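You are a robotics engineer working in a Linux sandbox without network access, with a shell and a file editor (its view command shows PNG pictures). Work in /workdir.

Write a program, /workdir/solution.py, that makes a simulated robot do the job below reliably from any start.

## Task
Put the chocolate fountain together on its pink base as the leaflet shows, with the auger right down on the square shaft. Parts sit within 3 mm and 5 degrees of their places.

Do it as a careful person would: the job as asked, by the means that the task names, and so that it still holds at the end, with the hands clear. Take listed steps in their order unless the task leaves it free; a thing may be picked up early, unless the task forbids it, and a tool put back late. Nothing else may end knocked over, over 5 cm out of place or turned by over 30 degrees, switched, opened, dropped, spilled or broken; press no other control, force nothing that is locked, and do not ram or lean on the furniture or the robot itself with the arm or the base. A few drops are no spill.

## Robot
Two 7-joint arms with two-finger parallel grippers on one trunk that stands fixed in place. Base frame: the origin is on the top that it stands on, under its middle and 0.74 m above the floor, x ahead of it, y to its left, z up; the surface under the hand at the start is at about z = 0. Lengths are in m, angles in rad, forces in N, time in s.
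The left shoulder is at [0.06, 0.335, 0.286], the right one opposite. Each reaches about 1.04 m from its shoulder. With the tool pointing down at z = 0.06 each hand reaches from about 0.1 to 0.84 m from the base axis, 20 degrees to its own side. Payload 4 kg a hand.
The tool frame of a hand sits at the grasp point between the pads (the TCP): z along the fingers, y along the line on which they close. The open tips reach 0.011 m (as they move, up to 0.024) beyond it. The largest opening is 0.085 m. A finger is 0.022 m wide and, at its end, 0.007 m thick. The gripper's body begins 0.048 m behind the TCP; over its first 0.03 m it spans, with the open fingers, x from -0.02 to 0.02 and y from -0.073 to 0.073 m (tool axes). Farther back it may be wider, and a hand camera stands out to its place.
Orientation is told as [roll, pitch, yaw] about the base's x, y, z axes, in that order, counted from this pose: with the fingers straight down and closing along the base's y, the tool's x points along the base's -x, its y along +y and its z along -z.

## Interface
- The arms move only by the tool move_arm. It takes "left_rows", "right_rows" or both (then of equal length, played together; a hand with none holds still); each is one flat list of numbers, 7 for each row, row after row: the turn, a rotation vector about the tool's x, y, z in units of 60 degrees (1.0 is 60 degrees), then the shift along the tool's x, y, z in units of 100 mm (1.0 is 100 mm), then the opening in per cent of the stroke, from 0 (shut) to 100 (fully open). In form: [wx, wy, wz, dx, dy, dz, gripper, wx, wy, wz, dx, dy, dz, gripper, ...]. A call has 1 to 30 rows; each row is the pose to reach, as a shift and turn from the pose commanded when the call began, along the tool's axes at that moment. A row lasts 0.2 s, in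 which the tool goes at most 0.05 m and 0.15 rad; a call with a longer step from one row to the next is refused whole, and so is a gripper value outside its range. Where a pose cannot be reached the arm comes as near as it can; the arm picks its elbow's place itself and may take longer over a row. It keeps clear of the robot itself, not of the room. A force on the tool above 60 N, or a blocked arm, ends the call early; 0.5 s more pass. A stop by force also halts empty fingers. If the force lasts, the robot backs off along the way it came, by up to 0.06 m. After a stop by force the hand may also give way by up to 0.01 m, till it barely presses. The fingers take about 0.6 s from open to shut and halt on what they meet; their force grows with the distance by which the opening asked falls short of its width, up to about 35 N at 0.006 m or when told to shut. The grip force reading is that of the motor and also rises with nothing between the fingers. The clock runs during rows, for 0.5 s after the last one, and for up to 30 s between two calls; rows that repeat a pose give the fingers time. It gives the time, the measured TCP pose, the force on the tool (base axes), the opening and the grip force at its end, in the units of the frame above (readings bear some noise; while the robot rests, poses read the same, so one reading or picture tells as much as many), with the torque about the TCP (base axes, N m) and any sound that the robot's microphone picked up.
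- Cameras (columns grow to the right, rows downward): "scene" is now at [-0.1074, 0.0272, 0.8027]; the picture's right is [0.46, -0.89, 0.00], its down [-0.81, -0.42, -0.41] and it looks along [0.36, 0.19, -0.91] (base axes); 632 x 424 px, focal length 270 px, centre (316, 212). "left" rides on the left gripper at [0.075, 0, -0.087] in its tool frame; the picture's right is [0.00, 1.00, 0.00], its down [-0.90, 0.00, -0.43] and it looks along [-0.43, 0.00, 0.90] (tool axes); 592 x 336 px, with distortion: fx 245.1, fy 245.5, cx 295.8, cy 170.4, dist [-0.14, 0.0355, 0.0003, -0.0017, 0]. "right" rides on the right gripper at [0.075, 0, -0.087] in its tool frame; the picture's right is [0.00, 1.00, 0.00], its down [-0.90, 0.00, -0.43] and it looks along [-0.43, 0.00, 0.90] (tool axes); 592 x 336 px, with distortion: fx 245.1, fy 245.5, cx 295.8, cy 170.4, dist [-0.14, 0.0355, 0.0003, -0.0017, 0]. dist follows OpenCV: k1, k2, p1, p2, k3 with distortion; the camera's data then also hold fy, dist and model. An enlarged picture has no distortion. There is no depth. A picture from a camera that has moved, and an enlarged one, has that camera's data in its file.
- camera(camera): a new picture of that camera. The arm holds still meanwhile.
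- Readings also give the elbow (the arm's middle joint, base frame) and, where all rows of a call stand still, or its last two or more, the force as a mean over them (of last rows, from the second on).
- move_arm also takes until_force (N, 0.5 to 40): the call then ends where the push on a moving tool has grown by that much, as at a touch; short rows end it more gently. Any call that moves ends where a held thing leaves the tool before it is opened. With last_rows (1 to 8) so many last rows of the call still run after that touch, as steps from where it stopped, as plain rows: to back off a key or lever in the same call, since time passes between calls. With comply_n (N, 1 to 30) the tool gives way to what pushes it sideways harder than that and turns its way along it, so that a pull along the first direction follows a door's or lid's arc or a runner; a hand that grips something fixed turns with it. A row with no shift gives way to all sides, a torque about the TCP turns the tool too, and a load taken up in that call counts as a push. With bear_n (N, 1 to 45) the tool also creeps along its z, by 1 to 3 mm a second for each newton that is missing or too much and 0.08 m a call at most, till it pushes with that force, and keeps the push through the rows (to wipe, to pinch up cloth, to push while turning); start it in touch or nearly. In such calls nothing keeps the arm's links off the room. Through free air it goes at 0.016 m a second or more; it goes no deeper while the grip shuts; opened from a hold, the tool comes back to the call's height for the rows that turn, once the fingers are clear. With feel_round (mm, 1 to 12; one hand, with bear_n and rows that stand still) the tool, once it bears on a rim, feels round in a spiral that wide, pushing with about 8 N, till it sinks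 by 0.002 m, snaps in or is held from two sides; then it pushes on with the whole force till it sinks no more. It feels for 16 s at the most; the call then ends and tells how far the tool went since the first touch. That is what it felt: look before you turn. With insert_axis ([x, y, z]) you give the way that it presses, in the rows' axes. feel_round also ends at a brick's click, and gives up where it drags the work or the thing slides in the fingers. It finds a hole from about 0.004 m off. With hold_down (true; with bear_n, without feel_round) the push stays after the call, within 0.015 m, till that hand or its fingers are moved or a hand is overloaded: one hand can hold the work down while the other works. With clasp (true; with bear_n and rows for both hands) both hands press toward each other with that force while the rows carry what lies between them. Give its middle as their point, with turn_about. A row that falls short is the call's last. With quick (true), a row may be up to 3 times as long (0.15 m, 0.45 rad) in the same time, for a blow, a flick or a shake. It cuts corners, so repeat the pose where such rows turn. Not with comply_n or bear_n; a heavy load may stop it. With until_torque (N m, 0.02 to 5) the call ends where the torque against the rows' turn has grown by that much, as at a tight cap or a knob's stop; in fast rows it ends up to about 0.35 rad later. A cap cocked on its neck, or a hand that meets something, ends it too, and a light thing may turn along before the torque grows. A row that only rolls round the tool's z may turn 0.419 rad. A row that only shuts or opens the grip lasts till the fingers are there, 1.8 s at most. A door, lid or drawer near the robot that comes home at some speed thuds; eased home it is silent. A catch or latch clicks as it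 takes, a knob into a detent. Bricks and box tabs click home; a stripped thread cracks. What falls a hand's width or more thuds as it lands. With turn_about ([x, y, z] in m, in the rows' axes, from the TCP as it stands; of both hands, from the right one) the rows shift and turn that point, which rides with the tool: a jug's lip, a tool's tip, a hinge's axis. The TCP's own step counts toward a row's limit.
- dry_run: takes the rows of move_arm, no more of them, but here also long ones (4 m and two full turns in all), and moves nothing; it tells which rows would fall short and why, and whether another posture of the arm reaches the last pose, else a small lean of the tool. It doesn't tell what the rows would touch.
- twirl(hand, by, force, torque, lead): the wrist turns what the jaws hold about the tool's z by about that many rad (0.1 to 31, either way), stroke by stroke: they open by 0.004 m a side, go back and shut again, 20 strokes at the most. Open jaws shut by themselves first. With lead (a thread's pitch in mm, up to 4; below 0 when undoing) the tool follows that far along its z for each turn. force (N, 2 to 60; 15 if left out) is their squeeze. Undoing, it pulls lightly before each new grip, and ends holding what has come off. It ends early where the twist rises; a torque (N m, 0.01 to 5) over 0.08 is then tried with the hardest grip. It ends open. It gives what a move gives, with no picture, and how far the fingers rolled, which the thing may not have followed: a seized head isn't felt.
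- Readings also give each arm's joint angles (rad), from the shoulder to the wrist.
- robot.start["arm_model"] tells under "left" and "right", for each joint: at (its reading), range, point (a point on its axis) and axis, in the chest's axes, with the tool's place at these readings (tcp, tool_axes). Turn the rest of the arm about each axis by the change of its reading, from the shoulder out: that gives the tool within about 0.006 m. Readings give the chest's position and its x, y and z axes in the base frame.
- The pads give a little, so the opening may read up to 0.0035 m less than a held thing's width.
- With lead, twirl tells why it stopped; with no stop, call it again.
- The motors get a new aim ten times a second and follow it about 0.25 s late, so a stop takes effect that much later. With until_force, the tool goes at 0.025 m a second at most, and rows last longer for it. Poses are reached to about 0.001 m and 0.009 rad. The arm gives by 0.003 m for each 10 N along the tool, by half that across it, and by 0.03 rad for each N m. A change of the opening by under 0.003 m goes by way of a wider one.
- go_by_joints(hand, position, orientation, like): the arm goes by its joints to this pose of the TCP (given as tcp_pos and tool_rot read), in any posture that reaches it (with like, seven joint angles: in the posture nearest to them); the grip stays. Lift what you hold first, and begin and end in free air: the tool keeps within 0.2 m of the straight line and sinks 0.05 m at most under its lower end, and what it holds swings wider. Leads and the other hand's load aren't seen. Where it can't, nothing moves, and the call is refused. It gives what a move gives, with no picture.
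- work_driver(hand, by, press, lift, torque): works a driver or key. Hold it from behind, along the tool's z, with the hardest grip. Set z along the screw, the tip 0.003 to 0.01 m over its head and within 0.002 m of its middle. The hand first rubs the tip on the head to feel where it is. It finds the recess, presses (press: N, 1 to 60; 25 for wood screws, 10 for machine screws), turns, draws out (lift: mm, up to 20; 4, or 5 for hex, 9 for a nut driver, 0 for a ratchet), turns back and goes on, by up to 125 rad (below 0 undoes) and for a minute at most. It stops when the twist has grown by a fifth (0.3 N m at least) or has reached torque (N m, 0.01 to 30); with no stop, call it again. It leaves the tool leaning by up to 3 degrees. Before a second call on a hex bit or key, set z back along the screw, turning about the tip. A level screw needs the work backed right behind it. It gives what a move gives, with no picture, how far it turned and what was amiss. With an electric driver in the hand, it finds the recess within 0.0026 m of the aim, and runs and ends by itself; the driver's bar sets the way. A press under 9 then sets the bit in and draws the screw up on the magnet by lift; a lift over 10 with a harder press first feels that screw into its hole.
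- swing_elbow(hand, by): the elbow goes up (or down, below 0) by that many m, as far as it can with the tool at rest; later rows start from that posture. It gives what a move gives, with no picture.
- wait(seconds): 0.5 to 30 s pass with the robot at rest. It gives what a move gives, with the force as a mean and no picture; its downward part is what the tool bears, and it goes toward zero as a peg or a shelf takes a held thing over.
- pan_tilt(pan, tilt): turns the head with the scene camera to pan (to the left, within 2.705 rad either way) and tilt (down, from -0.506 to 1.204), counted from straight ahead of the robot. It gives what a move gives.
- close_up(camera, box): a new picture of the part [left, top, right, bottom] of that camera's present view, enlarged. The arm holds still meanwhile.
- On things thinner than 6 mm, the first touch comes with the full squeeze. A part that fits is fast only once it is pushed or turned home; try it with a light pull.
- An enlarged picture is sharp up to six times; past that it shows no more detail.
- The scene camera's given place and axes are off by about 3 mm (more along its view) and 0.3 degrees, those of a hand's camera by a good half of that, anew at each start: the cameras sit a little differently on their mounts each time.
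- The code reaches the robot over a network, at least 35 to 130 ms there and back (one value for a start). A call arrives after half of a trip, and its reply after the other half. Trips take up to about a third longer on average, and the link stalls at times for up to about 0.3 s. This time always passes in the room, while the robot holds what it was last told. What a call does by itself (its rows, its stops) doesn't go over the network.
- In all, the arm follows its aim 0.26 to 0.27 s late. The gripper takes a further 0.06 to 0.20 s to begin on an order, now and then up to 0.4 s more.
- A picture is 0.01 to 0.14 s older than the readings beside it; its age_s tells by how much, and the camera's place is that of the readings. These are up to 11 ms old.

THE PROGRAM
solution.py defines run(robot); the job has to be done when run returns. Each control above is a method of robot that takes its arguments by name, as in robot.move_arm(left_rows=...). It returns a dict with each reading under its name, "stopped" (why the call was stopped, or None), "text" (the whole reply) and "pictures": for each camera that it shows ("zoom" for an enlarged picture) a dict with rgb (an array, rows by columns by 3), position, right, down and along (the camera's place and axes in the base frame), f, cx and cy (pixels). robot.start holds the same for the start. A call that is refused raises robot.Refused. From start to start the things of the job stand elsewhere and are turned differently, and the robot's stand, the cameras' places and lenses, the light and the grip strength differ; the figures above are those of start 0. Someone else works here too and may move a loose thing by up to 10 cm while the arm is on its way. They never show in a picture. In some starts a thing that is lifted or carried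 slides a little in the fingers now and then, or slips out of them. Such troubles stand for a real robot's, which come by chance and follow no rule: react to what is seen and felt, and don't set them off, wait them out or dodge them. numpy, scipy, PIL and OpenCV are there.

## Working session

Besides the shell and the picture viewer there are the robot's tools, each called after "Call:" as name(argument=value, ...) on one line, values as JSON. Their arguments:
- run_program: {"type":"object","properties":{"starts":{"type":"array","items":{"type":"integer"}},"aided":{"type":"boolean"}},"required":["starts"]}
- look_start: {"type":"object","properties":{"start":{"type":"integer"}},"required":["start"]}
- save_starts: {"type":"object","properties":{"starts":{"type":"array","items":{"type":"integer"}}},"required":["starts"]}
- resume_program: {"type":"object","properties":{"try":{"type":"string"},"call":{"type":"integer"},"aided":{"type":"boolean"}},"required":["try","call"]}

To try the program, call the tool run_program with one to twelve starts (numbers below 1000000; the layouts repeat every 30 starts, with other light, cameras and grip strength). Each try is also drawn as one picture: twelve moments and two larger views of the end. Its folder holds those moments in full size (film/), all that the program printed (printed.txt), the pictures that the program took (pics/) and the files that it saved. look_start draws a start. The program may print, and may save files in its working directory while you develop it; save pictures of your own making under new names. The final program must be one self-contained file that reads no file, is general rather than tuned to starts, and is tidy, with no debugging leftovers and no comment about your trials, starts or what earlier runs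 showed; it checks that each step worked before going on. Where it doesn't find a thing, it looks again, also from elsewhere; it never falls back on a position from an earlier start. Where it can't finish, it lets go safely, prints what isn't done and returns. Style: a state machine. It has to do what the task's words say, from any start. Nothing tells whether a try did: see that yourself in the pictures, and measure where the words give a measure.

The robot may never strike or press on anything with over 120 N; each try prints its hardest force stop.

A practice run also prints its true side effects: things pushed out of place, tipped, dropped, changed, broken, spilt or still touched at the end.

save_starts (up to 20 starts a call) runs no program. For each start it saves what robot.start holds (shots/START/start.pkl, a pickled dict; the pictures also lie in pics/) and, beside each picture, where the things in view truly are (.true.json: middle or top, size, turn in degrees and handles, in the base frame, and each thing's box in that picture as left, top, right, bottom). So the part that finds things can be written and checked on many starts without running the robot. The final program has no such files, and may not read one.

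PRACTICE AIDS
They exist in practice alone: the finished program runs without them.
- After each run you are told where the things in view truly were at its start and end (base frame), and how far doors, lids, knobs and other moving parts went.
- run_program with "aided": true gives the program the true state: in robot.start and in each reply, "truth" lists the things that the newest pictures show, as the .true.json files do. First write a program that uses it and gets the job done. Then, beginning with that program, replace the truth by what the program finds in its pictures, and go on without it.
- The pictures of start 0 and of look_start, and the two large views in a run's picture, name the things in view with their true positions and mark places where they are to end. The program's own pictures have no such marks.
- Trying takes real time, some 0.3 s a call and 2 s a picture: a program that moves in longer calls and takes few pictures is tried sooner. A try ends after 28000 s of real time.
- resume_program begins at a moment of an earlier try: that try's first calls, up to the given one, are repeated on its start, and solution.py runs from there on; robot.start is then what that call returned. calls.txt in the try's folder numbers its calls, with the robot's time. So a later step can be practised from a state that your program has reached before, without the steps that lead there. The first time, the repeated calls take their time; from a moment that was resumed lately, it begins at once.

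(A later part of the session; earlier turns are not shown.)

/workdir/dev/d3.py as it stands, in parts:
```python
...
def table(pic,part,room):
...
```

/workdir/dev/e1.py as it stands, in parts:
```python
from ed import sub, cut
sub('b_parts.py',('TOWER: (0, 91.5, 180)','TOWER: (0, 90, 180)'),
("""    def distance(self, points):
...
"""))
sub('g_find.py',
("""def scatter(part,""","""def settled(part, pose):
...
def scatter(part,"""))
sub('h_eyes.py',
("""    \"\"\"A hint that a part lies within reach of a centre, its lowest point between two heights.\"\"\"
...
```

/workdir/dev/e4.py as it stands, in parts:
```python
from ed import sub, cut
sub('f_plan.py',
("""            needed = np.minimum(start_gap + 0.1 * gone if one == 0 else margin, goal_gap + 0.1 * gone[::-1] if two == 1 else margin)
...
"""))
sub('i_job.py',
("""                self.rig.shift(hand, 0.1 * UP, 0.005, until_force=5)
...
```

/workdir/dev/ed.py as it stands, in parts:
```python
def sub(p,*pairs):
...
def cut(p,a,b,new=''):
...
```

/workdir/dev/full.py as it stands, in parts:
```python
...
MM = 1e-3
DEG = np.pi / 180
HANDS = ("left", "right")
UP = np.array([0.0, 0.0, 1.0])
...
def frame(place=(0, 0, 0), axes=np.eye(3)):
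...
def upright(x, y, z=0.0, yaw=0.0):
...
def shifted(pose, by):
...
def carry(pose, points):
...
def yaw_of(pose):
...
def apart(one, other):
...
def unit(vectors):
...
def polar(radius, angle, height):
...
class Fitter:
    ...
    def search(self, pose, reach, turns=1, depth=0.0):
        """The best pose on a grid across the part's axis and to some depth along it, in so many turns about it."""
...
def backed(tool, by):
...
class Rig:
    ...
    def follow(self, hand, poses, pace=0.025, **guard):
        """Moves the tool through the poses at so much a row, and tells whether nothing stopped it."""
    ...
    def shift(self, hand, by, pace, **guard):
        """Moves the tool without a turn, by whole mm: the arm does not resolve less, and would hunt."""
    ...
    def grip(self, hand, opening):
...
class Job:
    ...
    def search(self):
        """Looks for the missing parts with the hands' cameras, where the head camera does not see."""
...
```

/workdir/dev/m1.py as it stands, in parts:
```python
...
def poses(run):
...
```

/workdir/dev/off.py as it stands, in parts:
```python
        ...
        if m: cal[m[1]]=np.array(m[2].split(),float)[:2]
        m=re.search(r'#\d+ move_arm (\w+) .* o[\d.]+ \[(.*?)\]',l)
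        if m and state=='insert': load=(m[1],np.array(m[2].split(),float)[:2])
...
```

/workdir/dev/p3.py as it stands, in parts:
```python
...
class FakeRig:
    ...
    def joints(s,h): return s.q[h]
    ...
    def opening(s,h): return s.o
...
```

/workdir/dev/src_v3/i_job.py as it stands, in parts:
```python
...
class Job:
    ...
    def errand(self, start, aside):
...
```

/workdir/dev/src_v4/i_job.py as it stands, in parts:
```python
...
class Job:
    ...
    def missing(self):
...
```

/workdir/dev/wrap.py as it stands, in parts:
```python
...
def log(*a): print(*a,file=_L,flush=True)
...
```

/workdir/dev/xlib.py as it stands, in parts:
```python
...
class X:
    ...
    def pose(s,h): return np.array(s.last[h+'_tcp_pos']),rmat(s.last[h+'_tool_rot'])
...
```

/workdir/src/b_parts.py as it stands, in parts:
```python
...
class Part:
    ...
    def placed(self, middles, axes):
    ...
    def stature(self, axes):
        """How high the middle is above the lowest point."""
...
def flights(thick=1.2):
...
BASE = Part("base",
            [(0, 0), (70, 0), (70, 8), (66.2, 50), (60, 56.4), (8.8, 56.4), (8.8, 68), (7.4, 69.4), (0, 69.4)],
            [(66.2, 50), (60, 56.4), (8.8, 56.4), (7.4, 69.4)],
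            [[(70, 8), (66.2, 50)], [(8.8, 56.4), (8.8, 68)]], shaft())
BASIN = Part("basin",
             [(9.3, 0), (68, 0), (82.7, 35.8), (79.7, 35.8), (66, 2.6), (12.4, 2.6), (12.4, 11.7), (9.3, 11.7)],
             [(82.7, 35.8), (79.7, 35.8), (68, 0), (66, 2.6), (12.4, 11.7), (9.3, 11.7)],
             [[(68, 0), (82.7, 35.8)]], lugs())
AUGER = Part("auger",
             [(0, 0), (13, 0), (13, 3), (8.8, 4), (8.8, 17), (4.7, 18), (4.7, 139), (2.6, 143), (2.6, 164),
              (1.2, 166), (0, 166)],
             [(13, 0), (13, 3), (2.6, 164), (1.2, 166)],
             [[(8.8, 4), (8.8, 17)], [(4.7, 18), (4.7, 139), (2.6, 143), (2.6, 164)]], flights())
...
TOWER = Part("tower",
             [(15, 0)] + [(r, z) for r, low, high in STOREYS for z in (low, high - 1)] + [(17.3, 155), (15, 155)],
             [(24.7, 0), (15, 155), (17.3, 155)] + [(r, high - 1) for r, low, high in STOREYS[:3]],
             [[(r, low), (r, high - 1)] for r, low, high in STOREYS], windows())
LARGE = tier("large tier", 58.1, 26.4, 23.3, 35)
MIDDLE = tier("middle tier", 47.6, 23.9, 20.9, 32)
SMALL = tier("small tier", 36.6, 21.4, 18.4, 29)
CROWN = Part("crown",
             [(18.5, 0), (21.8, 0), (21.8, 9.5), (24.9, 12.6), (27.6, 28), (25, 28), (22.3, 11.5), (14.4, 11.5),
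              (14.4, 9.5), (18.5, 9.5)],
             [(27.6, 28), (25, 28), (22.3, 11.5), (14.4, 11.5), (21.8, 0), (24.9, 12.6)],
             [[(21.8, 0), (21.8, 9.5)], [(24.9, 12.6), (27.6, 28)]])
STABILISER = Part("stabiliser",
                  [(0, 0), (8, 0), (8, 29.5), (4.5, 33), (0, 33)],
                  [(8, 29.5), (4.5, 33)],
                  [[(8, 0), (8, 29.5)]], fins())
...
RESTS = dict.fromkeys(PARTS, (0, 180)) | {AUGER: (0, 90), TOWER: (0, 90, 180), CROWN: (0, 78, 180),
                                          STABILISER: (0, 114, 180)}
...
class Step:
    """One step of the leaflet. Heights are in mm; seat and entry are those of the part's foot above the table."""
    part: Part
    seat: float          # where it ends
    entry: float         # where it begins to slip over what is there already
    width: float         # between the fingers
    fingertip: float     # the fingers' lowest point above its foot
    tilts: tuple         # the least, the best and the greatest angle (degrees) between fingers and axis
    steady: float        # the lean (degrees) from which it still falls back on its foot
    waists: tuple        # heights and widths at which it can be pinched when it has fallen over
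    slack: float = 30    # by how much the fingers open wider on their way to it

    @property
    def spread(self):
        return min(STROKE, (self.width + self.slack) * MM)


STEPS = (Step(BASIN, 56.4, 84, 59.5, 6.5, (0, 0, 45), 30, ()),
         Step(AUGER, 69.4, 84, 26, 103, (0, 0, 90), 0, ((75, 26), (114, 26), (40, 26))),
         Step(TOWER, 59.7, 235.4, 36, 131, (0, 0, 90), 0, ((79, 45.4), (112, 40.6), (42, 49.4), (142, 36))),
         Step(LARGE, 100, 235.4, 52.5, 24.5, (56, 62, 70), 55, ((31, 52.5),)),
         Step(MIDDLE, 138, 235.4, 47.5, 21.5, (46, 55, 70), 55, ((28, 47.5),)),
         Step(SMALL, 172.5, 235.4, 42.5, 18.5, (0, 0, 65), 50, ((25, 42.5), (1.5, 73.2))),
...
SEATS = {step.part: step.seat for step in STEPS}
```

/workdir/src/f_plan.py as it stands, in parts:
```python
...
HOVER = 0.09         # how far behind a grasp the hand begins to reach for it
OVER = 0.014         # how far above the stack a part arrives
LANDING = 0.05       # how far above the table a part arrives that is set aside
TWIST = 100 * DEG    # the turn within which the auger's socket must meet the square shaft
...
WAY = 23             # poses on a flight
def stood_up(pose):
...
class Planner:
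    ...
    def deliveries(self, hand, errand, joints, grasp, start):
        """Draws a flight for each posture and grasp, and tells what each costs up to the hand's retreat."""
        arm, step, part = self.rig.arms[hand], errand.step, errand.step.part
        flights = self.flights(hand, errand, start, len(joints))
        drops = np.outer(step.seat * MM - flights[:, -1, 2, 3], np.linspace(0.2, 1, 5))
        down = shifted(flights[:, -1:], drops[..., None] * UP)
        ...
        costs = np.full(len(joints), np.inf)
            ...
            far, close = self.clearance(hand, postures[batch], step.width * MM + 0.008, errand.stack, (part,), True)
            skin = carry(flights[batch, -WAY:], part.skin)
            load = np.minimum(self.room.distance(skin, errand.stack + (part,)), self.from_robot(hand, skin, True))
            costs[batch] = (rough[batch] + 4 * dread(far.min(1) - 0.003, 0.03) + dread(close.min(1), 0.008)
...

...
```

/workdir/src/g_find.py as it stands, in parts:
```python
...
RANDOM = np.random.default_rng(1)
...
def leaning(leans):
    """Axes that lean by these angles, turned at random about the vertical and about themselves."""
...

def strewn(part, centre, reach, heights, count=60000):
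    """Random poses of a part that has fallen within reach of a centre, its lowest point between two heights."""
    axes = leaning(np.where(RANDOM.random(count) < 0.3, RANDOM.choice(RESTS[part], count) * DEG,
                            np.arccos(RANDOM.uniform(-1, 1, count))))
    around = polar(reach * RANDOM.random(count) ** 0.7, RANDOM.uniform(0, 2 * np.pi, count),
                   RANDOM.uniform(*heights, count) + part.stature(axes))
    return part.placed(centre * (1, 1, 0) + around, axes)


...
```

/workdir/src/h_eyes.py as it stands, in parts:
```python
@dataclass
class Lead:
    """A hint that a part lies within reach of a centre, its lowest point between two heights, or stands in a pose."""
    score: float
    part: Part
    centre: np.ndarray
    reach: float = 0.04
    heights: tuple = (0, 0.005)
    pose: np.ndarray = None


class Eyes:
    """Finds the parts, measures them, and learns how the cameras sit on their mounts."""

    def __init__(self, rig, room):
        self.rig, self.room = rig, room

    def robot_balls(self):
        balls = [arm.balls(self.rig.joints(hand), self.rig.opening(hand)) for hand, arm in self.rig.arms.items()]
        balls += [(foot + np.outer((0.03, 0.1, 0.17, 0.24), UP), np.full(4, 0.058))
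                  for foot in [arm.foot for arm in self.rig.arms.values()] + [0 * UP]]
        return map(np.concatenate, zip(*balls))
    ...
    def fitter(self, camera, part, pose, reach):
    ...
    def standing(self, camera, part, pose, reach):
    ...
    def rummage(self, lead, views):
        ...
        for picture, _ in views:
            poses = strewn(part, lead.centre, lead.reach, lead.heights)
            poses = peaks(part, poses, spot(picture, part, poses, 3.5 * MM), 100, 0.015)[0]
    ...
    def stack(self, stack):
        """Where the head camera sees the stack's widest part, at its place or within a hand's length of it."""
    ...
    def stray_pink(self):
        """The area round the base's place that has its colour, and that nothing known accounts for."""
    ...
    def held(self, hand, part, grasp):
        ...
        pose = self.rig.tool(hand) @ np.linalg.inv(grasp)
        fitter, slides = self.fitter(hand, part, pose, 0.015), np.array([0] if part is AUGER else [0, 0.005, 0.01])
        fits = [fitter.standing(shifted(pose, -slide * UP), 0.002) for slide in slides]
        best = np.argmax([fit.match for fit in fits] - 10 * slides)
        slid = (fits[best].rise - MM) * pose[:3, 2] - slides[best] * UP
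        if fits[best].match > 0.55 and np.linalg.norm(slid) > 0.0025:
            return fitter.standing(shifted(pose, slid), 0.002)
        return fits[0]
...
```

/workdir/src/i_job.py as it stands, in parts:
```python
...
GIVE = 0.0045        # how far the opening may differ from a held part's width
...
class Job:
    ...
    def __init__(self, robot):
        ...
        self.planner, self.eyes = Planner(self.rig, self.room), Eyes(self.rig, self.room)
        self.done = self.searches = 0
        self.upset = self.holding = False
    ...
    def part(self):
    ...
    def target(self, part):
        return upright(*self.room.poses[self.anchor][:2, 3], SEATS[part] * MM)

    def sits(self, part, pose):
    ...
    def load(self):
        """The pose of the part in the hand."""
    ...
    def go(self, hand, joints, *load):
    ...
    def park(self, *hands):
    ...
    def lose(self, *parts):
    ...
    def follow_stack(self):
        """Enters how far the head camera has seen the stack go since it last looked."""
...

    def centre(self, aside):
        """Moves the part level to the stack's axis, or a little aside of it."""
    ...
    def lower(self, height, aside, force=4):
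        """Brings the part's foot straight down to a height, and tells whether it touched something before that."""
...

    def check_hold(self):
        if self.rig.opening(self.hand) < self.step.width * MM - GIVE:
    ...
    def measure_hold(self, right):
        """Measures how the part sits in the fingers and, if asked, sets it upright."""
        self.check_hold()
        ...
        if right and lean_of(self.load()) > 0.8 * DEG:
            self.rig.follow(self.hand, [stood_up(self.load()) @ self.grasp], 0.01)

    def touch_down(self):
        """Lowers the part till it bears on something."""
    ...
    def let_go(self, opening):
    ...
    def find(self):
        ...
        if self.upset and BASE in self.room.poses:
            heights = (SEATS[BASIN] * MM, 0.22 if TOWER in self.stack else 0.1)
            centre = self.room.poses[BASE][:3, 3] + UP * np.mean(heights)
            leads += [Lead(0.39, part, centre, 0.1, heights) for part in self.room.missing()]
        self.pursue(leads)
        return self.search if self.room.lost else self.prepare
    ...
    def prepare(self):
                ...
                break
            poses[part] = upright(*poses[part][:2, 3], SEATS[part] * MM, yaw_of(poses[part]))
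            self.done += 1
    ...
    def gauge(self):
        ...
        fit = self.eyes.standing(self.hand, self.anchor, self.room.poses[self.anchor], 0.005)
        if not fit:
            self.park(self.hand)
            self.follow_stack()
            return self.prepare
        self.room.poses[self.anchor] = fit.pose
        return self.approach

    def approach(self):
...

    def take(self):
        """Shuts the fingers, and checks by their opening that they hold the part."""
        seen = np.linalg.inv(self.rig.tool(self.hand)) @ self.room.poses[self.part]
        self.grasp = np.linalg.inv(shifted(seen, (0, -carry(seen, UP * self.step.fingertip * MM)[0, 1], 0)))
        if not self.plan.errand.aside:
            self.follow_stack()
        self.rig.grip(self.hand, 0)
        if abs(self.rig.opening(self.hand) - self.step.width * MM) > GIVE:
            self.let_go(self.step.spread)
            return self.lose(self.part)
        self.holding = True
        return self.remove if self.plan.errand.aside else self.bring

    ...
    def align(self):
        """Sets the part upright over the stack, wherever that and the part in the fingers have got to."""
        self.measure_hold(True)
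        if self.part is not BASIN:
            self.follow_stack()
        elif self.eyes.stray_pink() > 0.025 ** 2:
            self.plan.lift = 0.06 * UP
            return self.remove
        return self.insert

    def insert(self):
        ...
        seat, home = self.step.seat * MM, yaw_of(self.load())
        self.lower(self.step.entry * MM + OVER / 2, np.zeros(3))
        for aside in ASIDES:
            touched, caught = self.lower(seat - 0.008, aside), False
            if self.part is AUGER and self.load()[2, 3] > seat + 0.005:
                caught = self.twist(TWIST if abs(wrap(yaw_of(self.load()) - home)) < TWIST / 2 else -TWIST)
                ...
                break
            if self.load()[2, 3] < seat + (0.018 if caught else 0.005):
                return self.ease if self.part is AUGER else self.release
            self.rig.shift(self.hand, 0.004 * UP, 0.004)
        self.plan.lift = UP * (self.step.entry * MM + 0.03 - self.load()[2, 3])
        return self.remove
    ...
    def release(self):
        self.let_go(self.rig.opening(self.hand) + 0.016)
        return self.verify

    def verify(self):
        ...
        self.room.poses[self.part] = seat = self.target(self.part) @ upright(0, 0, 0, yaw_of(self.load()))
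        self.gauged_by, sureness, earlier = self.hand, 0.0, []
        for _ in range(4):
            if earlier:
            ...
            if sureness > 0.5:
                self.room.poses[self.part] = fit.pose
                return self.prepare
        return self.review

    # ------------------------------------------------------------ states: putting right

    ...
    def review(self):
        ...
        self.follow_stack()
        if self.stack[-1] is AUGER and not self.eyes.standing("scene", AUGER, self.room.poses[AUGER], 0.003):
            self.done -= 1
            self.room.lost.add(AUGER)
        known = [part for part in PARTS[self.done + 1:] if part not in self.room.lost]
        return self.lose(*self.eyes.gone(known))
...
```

```bash
cd /workdir; awk '/insert middle/{f++} f==1' runs/032_start94/log.txt | awk '/remove middle/{c++} c<1 || (c==1 && n++<12)' | grep "TOUCH\|^#\|!!\|held\|standing" | cut -c1-150 | sed 's/move_arm //; s/\["stopped in//'; echo;  awk '/insert middle/{f++} f==1' runs/032_start90/log.txt | awk '/release middle/{exit} 1' | grep "TOUCH\|^#\|!!\|held\|standing" | cut -c1-120 | sed 's/move_arm //; s/\["stopped in//'; echo;  awk '/insert middle/{f++} f==1' runs/032_start73/log.txt | awk '/release middle/{exit} 1' | grep "TOUCH\|^#\|!!\|held\|standing" | cut -c1-120 | sed 's/move_arm //; s/\["stopped in//'
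```

```text
#251 t571 cpu154 insert middle tier right
   #258 right t591 F[-0.2  0.3  0.5] M[0.01 0.   0.04] o46.4 [222.19   8.08 173.38] y-57 l0.5  row 14 (right hand): TOUCH"]
   #261 right t599 F[ 0.  -0.3  0. ] M[0.01 0.   0.02] o46.4 [223.01   7.51 145.1 ] y-57 l0.6  row 10 (right hand): TOUCH"]
   #264 right t603 F[-0.1 -0.5  0.6] M[ 0.01  0.02 -0.03] o46.4 [224.49   7.27 144.98] y-57 l0.5  row 6 (right hand): TOUCH"]
   #267 right t607 F[0.9 0.  0.3] M[0.05 0.02 0.01] o46.4 [223.82   9.12 144.78] y-57 l0.5  row 7 (right hand): TOUCH"]
   #270 right t610 F[0.  0.2 0.9] M[-0.03 -0.03 -0.04] o46.4 [222.1    9.1  144.88] y-57 l0.5  row 6 (right hand): TOUCH"]
   #274 right t614 F[0.7 0.5 0.9] M[ 0.02 -0.04  0.02] o46.4 [221.72   8.42 145.18] y-57 l0.5  row 6 (right hand): TOUCH"]
   #277 right t618 F[ 0.6 -0.2 -0.3] M[ 0.04 -0.05  0.  ] o46.4 [222.23   6.75 145.18] y-57 l0.4  row 6 (right hand): TOUCH"]
   #281 right t622 F[-0.2 -0.1  1.1] M[0.03 0.02 0.01] o46.4 [223.75   6.66 144.8 ] y-57 l0.6  row 7 (right hand): TOUCH"]
   #284 right t626 F[-0.9  0.5  1.3] M[0.01 0.03 0.01] o46.4 [225.25   7.06 144.8 ] y-57 l0.6  row 6 (right hand): TOUCH"]
   #287 right t630 F[-0.6 -0.7  0.4] M[-0.03  0.01  0.01] o46.4 [224.98   9.26 144.58] y-57 l0.5  row 6 (right hand): TOUCH"]
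   #290 right t633 F[ 0.1 -0.8  0.8] M[0.   0.03 0.04] o46.4 [223.76   9.43 144.88] y-57 l0.5  row 7 (right hand): TOUCH"]
   #293 right t637 F[ 0.5 -0.6  0.4] M[ 0.01  0.03 -0.02] o46.4 [222.59   9.68 144.98] y-57 l0.5  row 6 (right hand): TOUCH"]
   #296 right t640 F[0.9 0.2 0.3] M[ 0.05 -0.04  0.01] o46.4 [220.92   9.72 145.18] y-57 l0.5  row 6 (right hand): TOUCH"]
   #299 right t644 F[0.6 0.  0.1] M[ 0.03 -0.02 -0.01] o46.4 [220.04   8.06 145.68] y-57 l0.4  row 6 (right hand): TOUCH"]
   #302 right t647 F[ 0.1 -0.6 -0.8] M[ 0.04  0.02 -0.02] o46.4 [220.31   6.71 145.88] y-57 l0.5  row 5 (right hand): TOUCH"]
   #305 right t651 F[1.  0.6 0.5] M[ 0.02  0.   -0.03] o46.4 [221.82   5.13 145.58] y-57 l0.4  row 6 (right hand): TOUCH"]
   #308 right t655 F[-0.4  1.5  0.4] M[0.04 0.01 0.01] o46.4 [223.7    5.23 144.61] y-57 l0.6  row 7 (right hand): TOUCH"]
   #311 right t658 F[ 0.4 -0.2  0.7] M[-0.02  0.03  0.02] o46.4 [224.26   6.27 144.51] y-57 l0.6  row 6 (right hand): TOUCH"]
#312 t659 cpu154 remove middle tier right
   #313 !! REAL DROP middle tier remove [224.57   6.45 262.01] y-57 l0.6
#313 t665 cpu154 recover middle tier right
#315 t669 cpu155 verify middle tier right
   [100] standing right middle tier NONE m0.16 c0.66 dz0.0 [224.13   2.94 137.94] y-57 l0.0 T[223, 7, 202] z146 y-49 l41
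   [101] standing right middle tier NONE m0.17 c0.55 dz0.0 [220.17   7.77 140.74] y-57 l0.0 T[223, 7, 202] z146 y-49 l41
   [102] standing right middle tier NONE m0.19 c0.66 dz0.0 [224.32  12.44 135.15] y-57 l0.0 T[223, 7, 202] z146 y-49 l41
   [103] standing right middle tier NONE m0.18 c0.66 dz0.0 [221.46  10.75 140.7 ] y-57 l0.0 T[223, 7, 202] z146 y-49 l41
#325 t700 cpu155 review middle tier right
   [104] standing scene basin m0.77 c0.63 dz7.4 [224.11   7.89  56.6 ] y-12 l0.0 T[223, 8, 74] z56 y-100 l0
#330 t712 cpu157 find middle tier right

#315 t763 cpu212 insert middle tier right
   #324 right t790 F[ 1.  -1.2  0.5] M[0.03 0.04 0.  ] o46.2 [145.44 200.2  143.52] y79 l0.1  row 1
   #328 right t794 F[ 1.1 -0.2  0.8] M[0.03 0.03 0.  ] o46.2 [146.24 199.49 143.62] y80 l0.1  row 7
   #332 right t799 F[ 0.5 -0.1  0. ] M[-0.01 -0.01  0.02] o46.2 [147.73 200.49 143.3 ] y79 l0.2  ro
   #335 right t803 F[0.5 0.6 0.6] M[0.03 0.05 0.01] o46.2 [146.72 201.64 143.32] y80 l0.1  row 7 (r
   #340 right t808 F[0.8 0.1 0.4] M[0.03 0.02 0.01] o46.2 [145.24 201.89 143.42] y80 l0.1  row 6 (r
   #343 right t812 F[ 1.5 -0.7  0.4] M[-0.02  0.    0.02] o46.2 [144.64 201.02 143.4 ] y79 l0.2  ro
   #346 right t816 F[1.7 0.1 1.1] M[ 0.04 -0.02 -0.03] o46.2 [145.44 199.71 143.4 ] y79 l0.2  row 7
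   #349 right t820 F[-0.5  0.6  1. ] M[0.04 0.04 0.  ] o46.2 [146.66 199.05 143.32] y79 l0.1  row 7
   #354 right t826 F[-1.6 -0.9  1.7] M[-0.01  0.06 -0.01] o46.2 [149.34 200.56 143.25] y80 l0.2  ro
   #359 right t831 F[ 0.9 -0.1  0.4] M[-0.02 -0.02  0.  ] o46.2 [147.91 201.09 142.99] y79 l0.3  ro

#232 t600 cpu145 insert middle tier left
   #243 left t624 F[-0.2 -0.6 -0.3] M[ 0.01 -0.01  0.01] o48.2 [190.85  38.28 168.04] y145 l0.2  ro
   #246 left t628 F[-0.5  0.3 -0.9] M[-0.01  0.   -0.01] o48.2 [189.66  38.18 167.73] y145 l0.3  ro
   #249 left t632 F[-0.6 -0.5 -0.2] M[-0.02 -0.03 -0.02] o48.2 [192.1   38.06 167.83] y145 l0.3  ro
   #252 left t636 F[0.  1.4 0.1] M[-0.01  0.02 -0.01] o48.2 [191.87  39.24 167.65] y145 l0.2  row 6
   #255 left t640 F[0.3 0.4 0.9] M[ 0.   -0.01 -0.01] o48.2 [189.97  39.14 168.25] y145 l0.2  row 6
   #259 left t644 F[-0.2 -0.1  0. ] M[ 0.03 -0.01  0.  ] o48.2 [188.47  37.33 167.84] y145 l0.2  ro
   #264 left t655 F[0.1 0.6 0. ] M[0.   0.01 0.  ] o48.2 [189.75  36.48 137.44] y145 l0.2  row 15 (
```

```bash
cd /workdir; cat > dev/st3.py <<'E'
import glob,re,sys,numpy as np,collections
D=collections.defaultdict(list); odd=[]
for f in sorted(sum([glob.glob(f'/workdir/runs/{a}*/log.txt') for a in sys.argv[1:]],[])):
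    L=open(f).read().split('\n'); cal={}; bt=None; state=''; nom=None
    for l in L:
        if l.startswith('#'): state=l.split()[3]
        m=re.search(r'\] standing (left|right) base .*T\[(.*?)\]',l)
        if m: bt=np.array(m[2].split(','),float)[:2]
        m=re.search(r'cal (\w+) \d \[.*?\] \[(.*?)\]',l)
        if m: cal[m[1]]=np.array(m[2].split(),float)[:2]-bt
        m=re.search(r'nominal \[(.*?)\].*mid \[(.*?)\] T\[(.*?)\] z(-?\d+) y\S+ l(\d+)',l)
        if m and state=='bring': nom=[np.array(m[k].replace(',',' ').split(),float) for k in (1,2,3)]+[int(m[5])]
        m=re.search(r'\[(\d+)\] held (\w+) (\w+).* m([\d.]+) .*dz(\S+) \[(.*?)\]',l)
        if m and state=='align' and nom and m[2] in cal:
            h=np.array(m[6].split(),float); t=nom[2][:2]+cal[m[2]]; sl=nom[1][2]-nom[2][2]
            en=nom[1][:2]-t; eh=h[:2]+(nom[1]-nom[0])[:2]-t
            if abs(sl)>2.5 or nom[3]>1 or float(m[4])<.4: odd.append(f"{f.split('/')[3]} [{m[1]}] {m[3]} slide {sl:.0f} found {nom[0][2]-h[2]:.0f} l{nom[3]} m{m[4]} en{np.linalg.norm(en):.1f} eh{np.linalg.norm(eh):.1f}")
            else: D[m[3]].append((np.linalg.norm(en),np.linalg.norm(eh),np.linalg.norm((en+eh)/2),float(m[4]),nom[0][2]-h[2]-sl))
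for k,v in D.items():
    v=np.array(v); print(k,len(v),'nominal rms %.2f max %.1f | held rms %.2f max %.1f | mean rms %.2f max %.1f'%tuple(x for i in range(3) for x in (np.sqrt((v[:,i]**2).mean()),v[:,i].max())),'m5%% %.2f'%np.percentile(v[:,3],5),'false slides',(abs(v[:,4])>2.5).sum())
print('\n'.join(odd))
E
python dev/st3.py 027 028 029 03; grep -h "MOVED base" runs/0[23]*/log.txt | cut -c1-90 | awk '{print}' | wc -l; grep -H -B1 "MOVED base" runs/0[23]*/log.txt | grep -c "MOVED basin"
```

```text
basin 63 nominal rms 1.09 max 1.9 | held rms 0.74 max 1.5 | mean rms 0.81 max 1.5 m5% 0.60 false slides 0
auger 43 nominal rms 1.56 max 4.2 | held rms 1.13 max 2.4 | mean rms 1.17 max 2.9 m5% 0.42 false slides 0
tower 38 nominal rms 1.22 max 2.6 | held rms 1.03 max 2.1 | mean rms 0.99 max 2.2 m5% 0.45 false slides 0
large 45 nominal rms 1.49 max 2.9 | held rms 0.86 max 1.8 | mean rms 1.09 max 2.1 m5% 0.66 false slides 0
middle 44 nominal rms 1.40 max 2.4 | held rms 0.96 max 1.8 | mean rms 1.07 max 1.9 m5% 0.57 false slides 0
small 42 nominal rms 1.33 max 2.9 | held rms 0.90 max 1.8 | mean rms 0.93 max 1.6 m5% 0.55 false slides 0
stabiliser 40 nominal rms 1.21 max 2.4 | held rms 0.86 max 2.3 | mean rms 0.86 max 1.6 m5% 0.63 false slides 2
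crown 38 nominal rms 1.24 max 2.9 | held rms 0.76 max 2.1 | mean rms 0.86 max 2.5 m5% 0.64 false slides 0
027_start0 [79] crown slide 250 found -0 l0 m0.72 en461.4 eh462.6
027_start1 [62] auger slide 3 found 0 l0 m0.56 en1.6 eh1.6
027_start11 [43] auger slide -0 found 0 l1 m0.32 en1.8 eh2.7
027_start2 [50] auger slide 101 found 0 l0 m0.81 en364.8 eh362.8
027_start3 [42] auger slide 3 found 0 l0 m0.59 en2.4 eh2.0
027_start5 [62] basin slide 6 found 5 l0 m0.65 en0.5 eh0.6
027_start6 [134] crown slide 251 found 5 l0 m0.55 en446.1 eh445.2
027_start7 [47] basin slide 7 found 7 l0 m0.62 en1.0 eh1.0
027_start9 [73] basin slide 9 found 10 l0 m0.57 en0.9 eh0.2
028_start15 [51] tower slide 249 found 0 l0 m0.48 en348.5 eh348.9
028_start17 [27] basin slide 5 found 6 l0 m0.63 en1.2 eh0.9
028_start19 [30] auger slide 9 found -0 l0 m0.49 en1.3 eh1.1
028_start19 [62] tower slide 248 found 0 l0 m0.54 en482.9 eh481.8
028_start38 [73] tower slide 249 found -0 l0 m0.65 en443.1 eh442.4
029_start35 [58] tower slide 249 found 0 l0 m0.82 en573.3 eh573.9
029_start36 [79] crown slide 250 found -0 l0 m0.89 en445.6 eh444.4
030_start60 [103] crown slide 251 found -0 l0 m0.76 en461.0 eh461.3
030_start62 [65] auger slide 100 found -0 l0 m0.41 en368.7 eh366.7
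030_start65 [145] tower slide 250 found 0 l0 m0.54 en443.4 eh442.5
030_start66 [81] crown slide 250 found -0 l0 m0.76 en445.9 eh446.1
030_start68 [131] tower slide 249 found -0 l0 m0.46 en315.3 eh317.5
030_start71 [66] basin slide 4 found 7 l0 m0.72 en0.8 eh0.5
031_start76 [39] basin slide 4 found 4 l0 m0.71 en0.8 eh0.3
032_start101 [105] stabiliser slide 251 found -0 l0 m0.63 en355.0 eh355.8
032_start75 [55] tower slide 248 found -0 l0 m0.58 en321.1 eh321.1
032_start75 [90] stabiliser slide 8 found 8 l1 m0.71 en0.7 eh1.1
032_start77 [75] tower slide 3 found 0 l0 m0.49 en1.2 eh1.4
032_start78 [71] small slide 3 found 0 l0 m0.66 en0.4 eh1.2
032_start78 [79] crown slide -1 found -0 l5 m0.64 en1.5 eh1.4
032_start79 [79] tower slide 249 found 0 l0 m0.71 en474.5 eh474.3
032_start90 [57] basin slide 7 found 8 l0 m0.68 en1.7 eh0.8
032_start90 [96] middle slide 4 found 0 l1 m0.63 en1.0 eh1.6
032_start91 [84] tower slide 16 found 3 l17 m0.21 en28.1 eh26.5
032_start92 [40] auger slide 98 found -0 l0 m0.62 en368.5 eh369.3
032_start93 [50] auger slide -1 found -0 l1 m0.38 en2.5 eh1.1
032_start93 [57] tower slide 16 found 3 l0 m0.34 en1.3 eh0.9
032_start93 [145] small slide 5 found 4 l0 m0.66 en0.4 eh0.7
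8
0
```

```bash
cd /workdir/dev; grep -n "SEATS" ../src/*.py wrap.py inj.py p3.py snap.py | cut -c1-170; python - <<'E'
from ed import sub,cut
cut('b_parts.py','STEPS = (Step(BASIN',None,'''STEPS = (Step(BASIN, 56.4, 84, 8, 0.8, 59.5, 6.5, (0, 0, 45), 30, ()),
         Step(AUGER, 69.4, 84, 5, 1.5, 26, 103, (0, 0, 90), 0, ((75, 26), (114, 26), (40, 26))),
         Step(TOWER, 59.7, 235.4, 11, 1.5, 36, 131, (0, 0, 90), 0, ((79, 45.4), (112, 40.6), (42, 49.4), (142, 36))),
         Step(LARGE, 100, 235.4, 18, 0.6, 52.5, 24.5, (56, 62, 70), 55, ((31, 52.5),)),
         Step(MIDDLE, 138, 235.4, 18, 0.6, 47.5, 21.5, (46, 55, 70), 55, ((28, 47.5),)),
         Step(SMALL, 172.5, 235.4, 18, 0.6, 42.5, 18.5, (0, 0, 65), 50, ((25, 42.5), (1.5, 73.2))),
         Step(CROWN, 205, 235.4, 6, 0.5, 55.4, 12, (0, 0, 65), 38, ((26, 55.4), (5, 43.6))),
         Step(STABILISER, 218, 235.4, 8, 1.2, 16, 18, (0, 0, 65), 30, ((23, 16),)))
STEP_OF = {step.part: step for step in STEPS}


''')
sub('b_parts.py',
('''    """One step of the leaflet. Heights are in mm; seat and entry are those of the part's foot above the table."""''',
 '''    """One step of the leaflet. Lengths are in mm; seat and entry are heights of the part's foot above the table."""'''),
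('''    width: float         # between the fingers
''','''    run: float           # the last stretch above its seat, on which it has nothing to catch on
    play: float          # how far it may be aimed off the middle of what it goes on
    width: float         # between the fingers
'''))
sub('f_plan.py',
('''OVER = 0.014         # how far above the stack a part arrives
''','''SAG = 0.017          # how far a part may slide down in the fingers
OVER = 0.03          # how far above the stack a part arrives
'''),
('''            skin = carry(flights[batch, -WAY:], part.skin)
''','''            skin = carry(flights[batch, -WAY:], part.skin - SAG * UP * (part.skin[:, 2:] < 2 * MM))
'''))
sub('g_find.py',
('''def strewn(part, centre, reach, heights, count=60000):
    """Random poses of a part that has fallen within reach of a centre, its lowest point between two heights."""
    axes = leaning(np.where(RANDOM.random(count) < 0.3, RANDOM.choice(RESTS[part], count) * DEG,
                            np.arccos(RANDOM.uniform(-1, 1, count))))
    around = polar(reach * RANDOM.random(count) ** 0.7, RANDOM.uniform(0, 2 * np.pi, count),
                   RANDOM.uniform(*heights, count) + part.stature(axes))
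    return part.placed(centre * (1, 1, 0) + around, axes)
''','''@dataclass
class Lead:
    """A hint that a part is within reach of a centre, its lowest point between two heights, or stands in a pose."""
    score: float
    part: Part
    centre: np.ndarray
    reach: float = 0.04
    heights: tuple = (0, 0.005)
    pose: np.ndarray = None
    askew: bool = False

    def strewn(self, count=60000):
        """Random poses that agree with the hint. A part that is askew leans a little, with its foot in place."""
        if self.askew:
            return frame(np.append(self.centre[:2], self.heights[1]), leaning(12 * DEG * RANDOM.random(count // 10)))
        axes = leaning(np.where(RANDOM.random(count) < 0.3, RANDOM.choice(RESTS[self.part], count) * DEG,
                                np.arccos(RANDOM.uniform(-1, 1, count))))
        around = polar(self.reach * RANDOM.random(count) ** 0.7, RANDOM.uniform(0, 2 * np.pi, count),
                       RANDOM.uniform(*self.heights, count) + self.part.stature(axes))
        return self.part.placed(self.centre * (1, 1, 0) + around, axes)
'''))
cut('h_eyes.py','@dataclass\nclass Lead','class Eyes:','')
sub('h_eyes.py',
('strewn(part, lead.centre, lead.reach, lead.heights)','lead.strewn()'),
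('''        fitter, slides = self.fitter(hand, part, pose, 0.015), np.array([0] if part is AUGER else [0, 0.005, 0.01])
''','''        fitter = self.fitter(hand, part, pose, SAG)
        slides = np.arange({AUGER: 1, TOWER: 5}.get(part, 3)) * 0.005
'''),
('''        if fits[best].match > 0.55 and np.linalg.norm(slid) > 0.0025:
''','''        if fits[best].match > min(0.55, fits[0].match + 0.12) and np.linalg.norm(slid) > 0.0025:
'''))
sub('i_job.py',
('''        return upright(*self.room.poses[self.anchor][:2, 3], SEATS[part] * MM)
''','''        """Where a part is to sit: as near to the base's axis as its play allows."""
        step, middle = STEP_OF[part], self.room.poses[self.anchor][:2, 3]
        way = self.room.poses[BASE][:2, 3] - middle
        return upright(*middle + unit(way) * min(np.linalg.norm(way), step.play * MM), step.seat * MM)
'''),
('''            heights = (SEATS[BASIN] * MM, 0.22 if TOWER in self.stack else 0.1)
            centre = self.room.poses[BASE][:3, 3] + UP * np.mean(heights)
            leads += [Lead(0.39, part, centre, 0.1, heights) for part in self.room.missing()]
''','''            foot, heights = self.room.poses[BASE][:3, 3], (0.056, 0.22 if TOWER in self.stack else 0.1)
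            leads += [Lead(0.39, part, foot + UP * np.mean(heights), 0.1, heights) for part in self.room.missing()]
            if self.stack[-1] is BASIN:
                seat = self.target(AUGER)
                leads.append(Lead(0.5, AUGER, AUGER.middle(seat), 0.02, (seat[2, 3],) * 2, askew=True))
'''),
('SEATS[part] * MM, yaw_of(poses[part]))','STEP_OF[part].seat * MM, yaw_of(poses[part]))'),
('''        self.room.poses[self.anchor] = fit.pose
        return self.approach
''','''        if self.anchor is not BASE or apart(fit.pose, self.room.poses[BASE]) > MM:
            self.room.poses[self.anchor] = fit.pose
        return self.approach
'''),
('''        """Measures how the part sits in the fingers and, if asked, sets it upright."""''','''        """Measures how the part sits in the fingers and, if asked, sets it upright. Tells whether it was made out."""'''),
('''            self.rig.follow(self.hand, [stood_up(self.load()) @ self.grasp], 0.01)
''','''            self.rig.follow(self.hand, [stood_up(self.load()) @ self.grasp], 0.01)
        return fit.match > 0.28 or self.part is AUGER
'''),
('''        self.measure_hold(True)
        if self.part is not BASIN:
            self.follow_stack()
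        elif self.eyes.stray_pink() > 0.025 ** 2:
            self.plan.lift = 0.06 * UP
            return self.remove
        return self.insert
''','''        if not self.measure_hold(True) or (self.part is BASIN and self.eyes.stray_pink() > 0.025 ** 2):
            self.plan.lift = 0.045 * UP
            return self.remove
        if self.part is not BASIN:
            self.follow_stack()
        self.truings = 2 if self.part in (TOWER, STABILISER) else 0
        return self.insert
'''),
('self.lower(self.step.entry * MM + OVER / 2, np.zeros(3))','self.lower(self.step.entry * MM + 0.007, np.zeros(3))'),
('''if self.part is AUGER and self.load()[2, 3] > seat + 0.005:''','''if self.part is AUGER and self.load()[2, 3] > seat + self.step.run * MM:'''),
('''seat + (0.018 if caught else 0.005):''','''seat + (SAG + MM if caught else self.step.run * MM):'''),
('''        self.plan.lift = UP * (self.step.entry * MM + 0.03 - self.load()[2, 3])''','''        self.plan.lift = UP * (self.step.entry * MM + OVER - self.load()[2, 3])'''),
('''        self.let_go(self.rig.opening(self.hand) + 0.016)
        return self.verify
''','''        self.let_go(self.rig.opening(self.hand) + 0.016)
        return self.verify
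'''),
('''        self.gauged_by, sureness, earlier = self.hand, 0.0, []
''','''        self.gauged_by, self.plan.joints, sureness, earlier = self.hand, self.rig.joints(self.hand), 0.0, []
'''),
('''                self.room.poses[self.part] = fit.pose
                return self.prepare
        return self.review

''','''                self.room.poses[self.part] = upright(*fit.pose[:2, 3], seat[2, 3], yaw_of(fit.pose))
                self.grasp = upright(0, 0, 0, yaw_of(seat) - yaw_of(fit.pose)) @ self.grasp
                return self.true_up if self.truings and apart(fit.pose, seat) > MM else self.prepare
        return self.review

    def true_up(self):
        """Takes a part again that has much play and sits off the middle, to set it nearer to the base's axis."""
        self.truings -= 1
        tool = self.room.poses[self.part] @ self.grasp
        if not self.go(self.hand, self.plan.joints):
            return self.prepare
        if not self.rig.follow(self.hand, [backed(tool, HOVER - 0.02), tool], 0.005, until_force=4) or not self.shut():
            self.truings = 0
            return self.release
        self.rig.shift(self.hand, 0.003 * UP, 0.003)
        return self.insert

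'''),
('''        seen = np.linalg.inv(self.rig.tool(self.hand)) @ self.room.poses[self.part]
        self.grasp = np.linalg.inv(shifted(seen, (0, -carry(seen, UP * self.step.fingertip * MM)[0, 1], 0)))
        if not self.plan.errand.aside:
            self.follow_stack()
        self.rig.grip(self.hand, 0)
        if abs(self.rig.opening(self.hand) - self.step.width * MM) > GIVE:
            self.let_go(self.step.spread)
            return self.lose(self.part)
        self.holding = True
        return''','''        if not self.plan.errand.aside:
            self.follow_stack()
        if not self.shut():
            self.let_go(self.step.spread)
            return self.lose(self.part)
        return'''),
('''        """Shuts the fingers, and checks by their opening that they hold the part."""
        if not self.plan''','''        if not self.plan'''),
('''    def check_hold(self):''','''    def shut(self):
        """Shuts the fingers, which centre the part between them, and tells by their opening whether they hold it."""
        seen = np.linalg.inv(self.rig.tool(self.hand)) @ self.room.poses[self.part]
        self.grasp = np.linalg.inv(shifted(seen, (0, -carry(seen, UP * self.step.fingertip * MM)[0, 1], 0)))
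        self.rig.grip(self.hand, 0)
        self.holding = abs(self.rig.opening(self.hand) - self.step.width * MM) < GIVE
        return self.holding

    def check_hold(self):'''),
('self.done = self.searches = 0','self.done = self.searches = self.truings = 0'),
('''        if self.stack[-1] is AUGER and not self.eyes.standing("scene", AUGER, self.room.poses[AUGER], 0.003):
            self.done -= 1
            self.room.lost.add(AUGER)
''','''        self.check_auger()
'''),
('''    def centre(self, aside):''','''    def check_auger(self):
        """A bare auger is easily knocked askew. Then it counts as not yet put on."""
        if self.stack[-1] is AUGER and not self.eyes.standing("scene", AUGER, self.room.poses[AUGER], 0.003):
            self.done -= 1
            self.room.lost.add(AUGER)

    def centre(self, aside):'''),
('''        if not fit:
            return self.review
        self.room.poses[self.part] = fit.pose
        return self.prepare

    def recover''','''        if not fit or self.part is TOWER:
            return self.review
        self.room.poses[self.part] = fit.pose
        return self.prepare

    def recover'''))
E
grep -n "standing scene auger" /workdir/runs/03*/log.txt | grep "z69\|z68" | cut -c1-190 | sed 's#/workdir/runs/##' | head -30
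```

```text
../src/b_parts.py:259:SEATS = {step.part: step.seat for step in STEPS}
../src/i_job.py:38:        return upright(*self.room.poses[self.anchor][:2, 3], SEATS[part] * MM)
../src/i_job.py:229:            heights = (SEATS[BASIN] * MM, 0.22 if TOWER in self.stack else 0.1)
../src/i_job.py:294:            poses[part] = upright(*poses[part][:2, 3], SEATS[part] * MM, yaw_of(poses[part]))
030_start63/log.txt:112:   [47] standing scene auger m0.49 c1.00 r0.49 dz0.1 [148.59 152.37  69.4 ] y-160 l0.0 T[150, 152, 152] z69 y179 l0
030_start64/log.txt:163:   [80] standing scene auger m0.53 c1.00 r0.60 dz0.2 [221.     8.22  69.4 ] y144 l0.0 T[224, 8, 152] z69 y-141 l0
030_start65/log.txt:242:   [136] standing scene auger m0.55 c1.00 r0.53 dz0.2 [ 174.86 -166.39   69.41] y151 l0.0 T[174, -168, 152] z69 y138 l0
030_start67/log.txt:108:   [42] standing scene auger m0.52 c1.00 r0.51 dz0.2 [265.24  40.76  69.4 ] y114 l0.0 T[266, 40, 152] z69 y112 l0
030_start68/log.txt:224:   [117] standing scene auger m0.50 c1.00 r0.51 dz0.3 [263.09 200.76  69.41] y-96 l0.0 T[263, 202, 152] z69 y-89 l0
031_start76/log.txt:111:   [53] standing scene auger m0.44 c1.00 r0.46 dz0.2 [449.93 100.39  69.41] y70 l0.0 T[451, 100, 152] z69 y89 l0
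032_start77/log.txt:116:   [56] standing scene auger m0.42 c1.00 dz0.1 [300.68  12.85  69.4 ] y-125 l0.0 T[302, 13, 152] z69 y-95 l0
032_start77/log.txt:138:   [66] standing scene auger m0.43 c1.00 dz0.1 [300.69  12.85  69.4 ] y-125 l0.0 T[302, 13, 152] z69 y-95 l0
032_start79/log.txt:129:   [50] standing scene auger m0.63 c1.00 dz0.1 [298.51   8.8   69.4 ] y-50 l0.0 T[300, 10, 152] z69 y-6 l0
032_start91/log.txt:240:   [90] standing scene auger NONE m0.18 c1.00 dz0.0 [302.29 118.05  69.37] y-52 l0.0 T[296, 113, 152] z68 y-82 l8
032_start91/log.txt:244:   [93] standing scene auger NONE m0.21 c0.90 dz0.0 [  74.96 -133.87    0.  ] y-76 l0.0 T[296, 113, 152] z68 y-82 l8
032_start91/log.txt:245:   [94] standing scene auger NONE m0.13 c0.81 dz0.0 [ 18.33 319.07   0.01] y32 l0.0 T[296, 113, 152] z68 y-82 l8
032_start91/log.txt:246:   [95] standing scene auger NONE m0.11 c0.95 dz0.0 [  14.79 -310.12   -0.  ] y142 l0.0 T[296, 113, 152] z68 y-82 l8
032_start91/log.txt:247:   [96] standing scene auger NONE m0.18 c0.51 dz0.0 [163.51 402.04  -0.01] y23 l0.0 T[296, 113, 152] z68 y-82 l8
032_start91/log.txt:248:   [97] standing scene auger NONE m0.08 c0.85 dz0.0 [530.21 278.13   0.02] y13 l0.0 T[296, 113, 152] z68 y-82 l8
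032_start91/log.txt:249:   [98] standing scene auger NONE m0.15 c0.91 dz0.0 [ 30.99 301.95  -0.04] y41 l0.0 T[296, 113, 152] z68 y-82 l8
032_start91/log.txt:250:   [99] standing scene auger NONE m0.09 c0.92 dz0.0 [522.84 273.76  -0.01] y129 l0.0 T[296, 113, 152] z68 y-82 l8
032_start91/log.txt:251:   [100] standing scene auger NONE m0.10 c0.95 dz0.0 [83.08 68.98  0.01] y-45 l0.0 T[296, 113, 152] z68 y-82 l8
032_start91/log.txt:252:   [101] standing scene auger NONE m0.16 c0.96 dz0.0 [  52.42 -159.82    0.02] y148 l0.0 T[296, 113, 152] z68 y-82 l8
032_start91/log.txt:253:   [102] standing scene auger NONE m0.09 c0.99 dz0.0 [ 65.92 280.08  -0.  ] y-150 l0.0 T[296, 113, 152] z68 y-82 l8
032_start91/log.txt:308:   [163] standing scene auger NONE m0.22 c0.92 dz0.0 [  69.49 -133.2    -0.03] y59 l0.0 T[297, 112, 152] z68 y-83 l8
032_start91/log.txt:309:   [164] standing scene auger NONE m0.14 c0.85 dz0.0 [ 14.5  320.8    0.02] y16 l0.0 T[297, 112, 152] z68 y-83 l8
032_start91/log.txt:310:   [165] standing scene auger NONE m0.08 c0.88 dz0.0 [527.44 273.45   0.02] y-21 l0.0 T[297, 112, 152] z68 y-83 l8
032_start91/log.txt:311:   [166] standing scene auger NONE m0.11 c0.89 dz0.0 [526.59 276.46   0.01] y-72 l0.0 T[297, 112, 152] z68 y-83 l8
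032_start91/log.txt:312:   [167] standing scene auger NONE m0.15 c0.95 dz0.0 [82.38 68.74  0.02] y-62 l0.0 T[297, 112, 152] z68 y-83 l8
032_start91/log.txt:313:   [168] standing scene auger NONE m0.18 c0.52 dz0.0 [163.86 402.8    0.01] y21 l0.0 T[297, 112, 152] z68 y-83 l8
032_start91/log.txt:314:   [169] standing scene auger NONE m0.09 c0.89 dz0.0 [  21.2  -310.57    0.02] y133 l0.0 T[297, 112, 152] z68 y-83 l8
032_start91/log.txt:315:   [170] standing scene auger NONE m0.09 c1.00 dz0.0 [-72.28 401.35  -0.01] y-51 l0.0 T[297, 112, 152] z68 y-83 l8
032_start91/log.txt:316:   [171] standing scene auger NONE m0.20 c0.88 dz0.0 [113.9    8.92   0.01] y-146 l0.0 T[297, 112, 152] z68 y-83 l8
032_start91/log.txt:317:   [172] standing scene auger NONE m0.20 c0.85 dz0.0 [99.32 46.72  0.01] y-180 l0.0 T[297, 112, 152] z68 y-83 l8
```

```bash
cd /workdir/dev; python - <<'E'
from ed import sub,cut
sub('i_job.py',
('''        if not fit or self.part is TOWER:
            return self.review
        self.room.poses[self.part] = fit.pose
        return self.prepare
''','''        if not fit:
            return self.review
        self.room.poses[self.part] = fit.pose
        self.check_auger()
        return self.lose() if self.room.lost else self.prepare
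'''),
('''        if self.stack[-1] is AUGER and not self.eyes.standing("scene", AUGER, self.room.poses[AUGER], 0.003):
            self.done -= 1
            self.room.lost.add(AUGER)
''','''        if self.stack[-1] is AUGER:
            self.park(*HANDS)
            if not self.eyes.standing("scene", AUGER, self.room.poses[AUGER], 0.003):
                self.done, self.upset = self.done - 1, True
                self.room.lost.add(AUGER)
'''),
('''        self.truings = 2 if self.part in (TOWER, STABILISER) else 0
        return self.insert
''','''        return self.insert
'''),
('''            return self.lose(self.part)
        return self.remove if''','''            return self.lose(self.part)
        self.truings = 2 if self.part in (TOWER, STABILISER) else 0
        return self.remove if'''),
('''    def take(self):
''','''    def take(self):
        """Sees whether the stack has been moved, and shuts the fingers on the part."""
'''),
('''                self.room.poses[self.part] = upright(*fit.pose[:2, 3], seat[2, 3], yaw_of(fit.pose))
                self.grasp = upright(0, 0, 0, yaw_of(seat) - yaw_of(fit.pose)) @ self.grasp
''','''                self.room.poses[self.part] = upright(*fit.pose[:2, 3], seat[2, 3], yaw_of(seat))
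'''),
("            if self.stack[-1] is BASIN:\n","            if self.stack[-1] is BASIN and AUGER in self.room.lost:\n"))
E
sh mk.sh; cat snap.py; cat d1.py | head -30; awk 'length>120 {print FILENAME":"FNR": "$0}' ../src/*.py
```

```text
2134 dev/full.py
from vlib import *
import io
class U(pickle.Unpickler):
    def persistent_load(s,o):
        if isinstance(o,str): return BYNAME[o]
        c=globals()[o[1]]; x=c.__new__(c); x.__dict__.update(o[2]); return x
class R:
    Refused=KeyError
    def __init__(s,st): s.start=st
def job_at(run,call=None):
    L=loadlog(run); ks=sorted(L['snaps']); k=ks[-2] if call is None else call
    name,b=L['snaps'][k]; d=U(io.BytesIO(b)).load()
    j=Job(R(L['start'])); j.__dict__.update(d['job']); j.room.__dict__.update(d['room']); j.rig.grips=d['grips']; j.rig.mounts=d['mounts']
    e=[e for e in L['pics'] if e['call']<=k][-1]; j.rig.now.update(e['now'])
    return j,L
from vlib import *
def drops():
    out=[]
    for f in sorted(glob.glob('/workdir/runs/*/drops.pkl')):
        for k,D in enumerate(pickle.load(open(f,'rb'))): D['id']=f.split('/')[-2].replace('_start','s')+f'.{k}'; out.append(D)
    return out
if __name__=='__main__':
    ims=[]
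    for i,D in enumerate(drops()):
        t=D['truth']; print(i,D['id'],D['part'],len(D['stack']),(D['at'][:3,3]*1000).round(),t['centre'],t['tilt'],t['yaw'],len(D['hands']))
        if len(D['zooms'])>1 and (t['tilt']>5 or t['foot_top_z'][0]>.01):
            im=cv2.imdecode(D['zooms'][1]['jpg'],1)[:,:,::-1]; ims.append(label(cv2.resize(im[:,104:528],(300,300),interpolation=cv2.INTER_AREA),f"{i} {D['part']} {t['tilt']}"))
    sheet(ims,'/workdir/pics/a.png',5)
```

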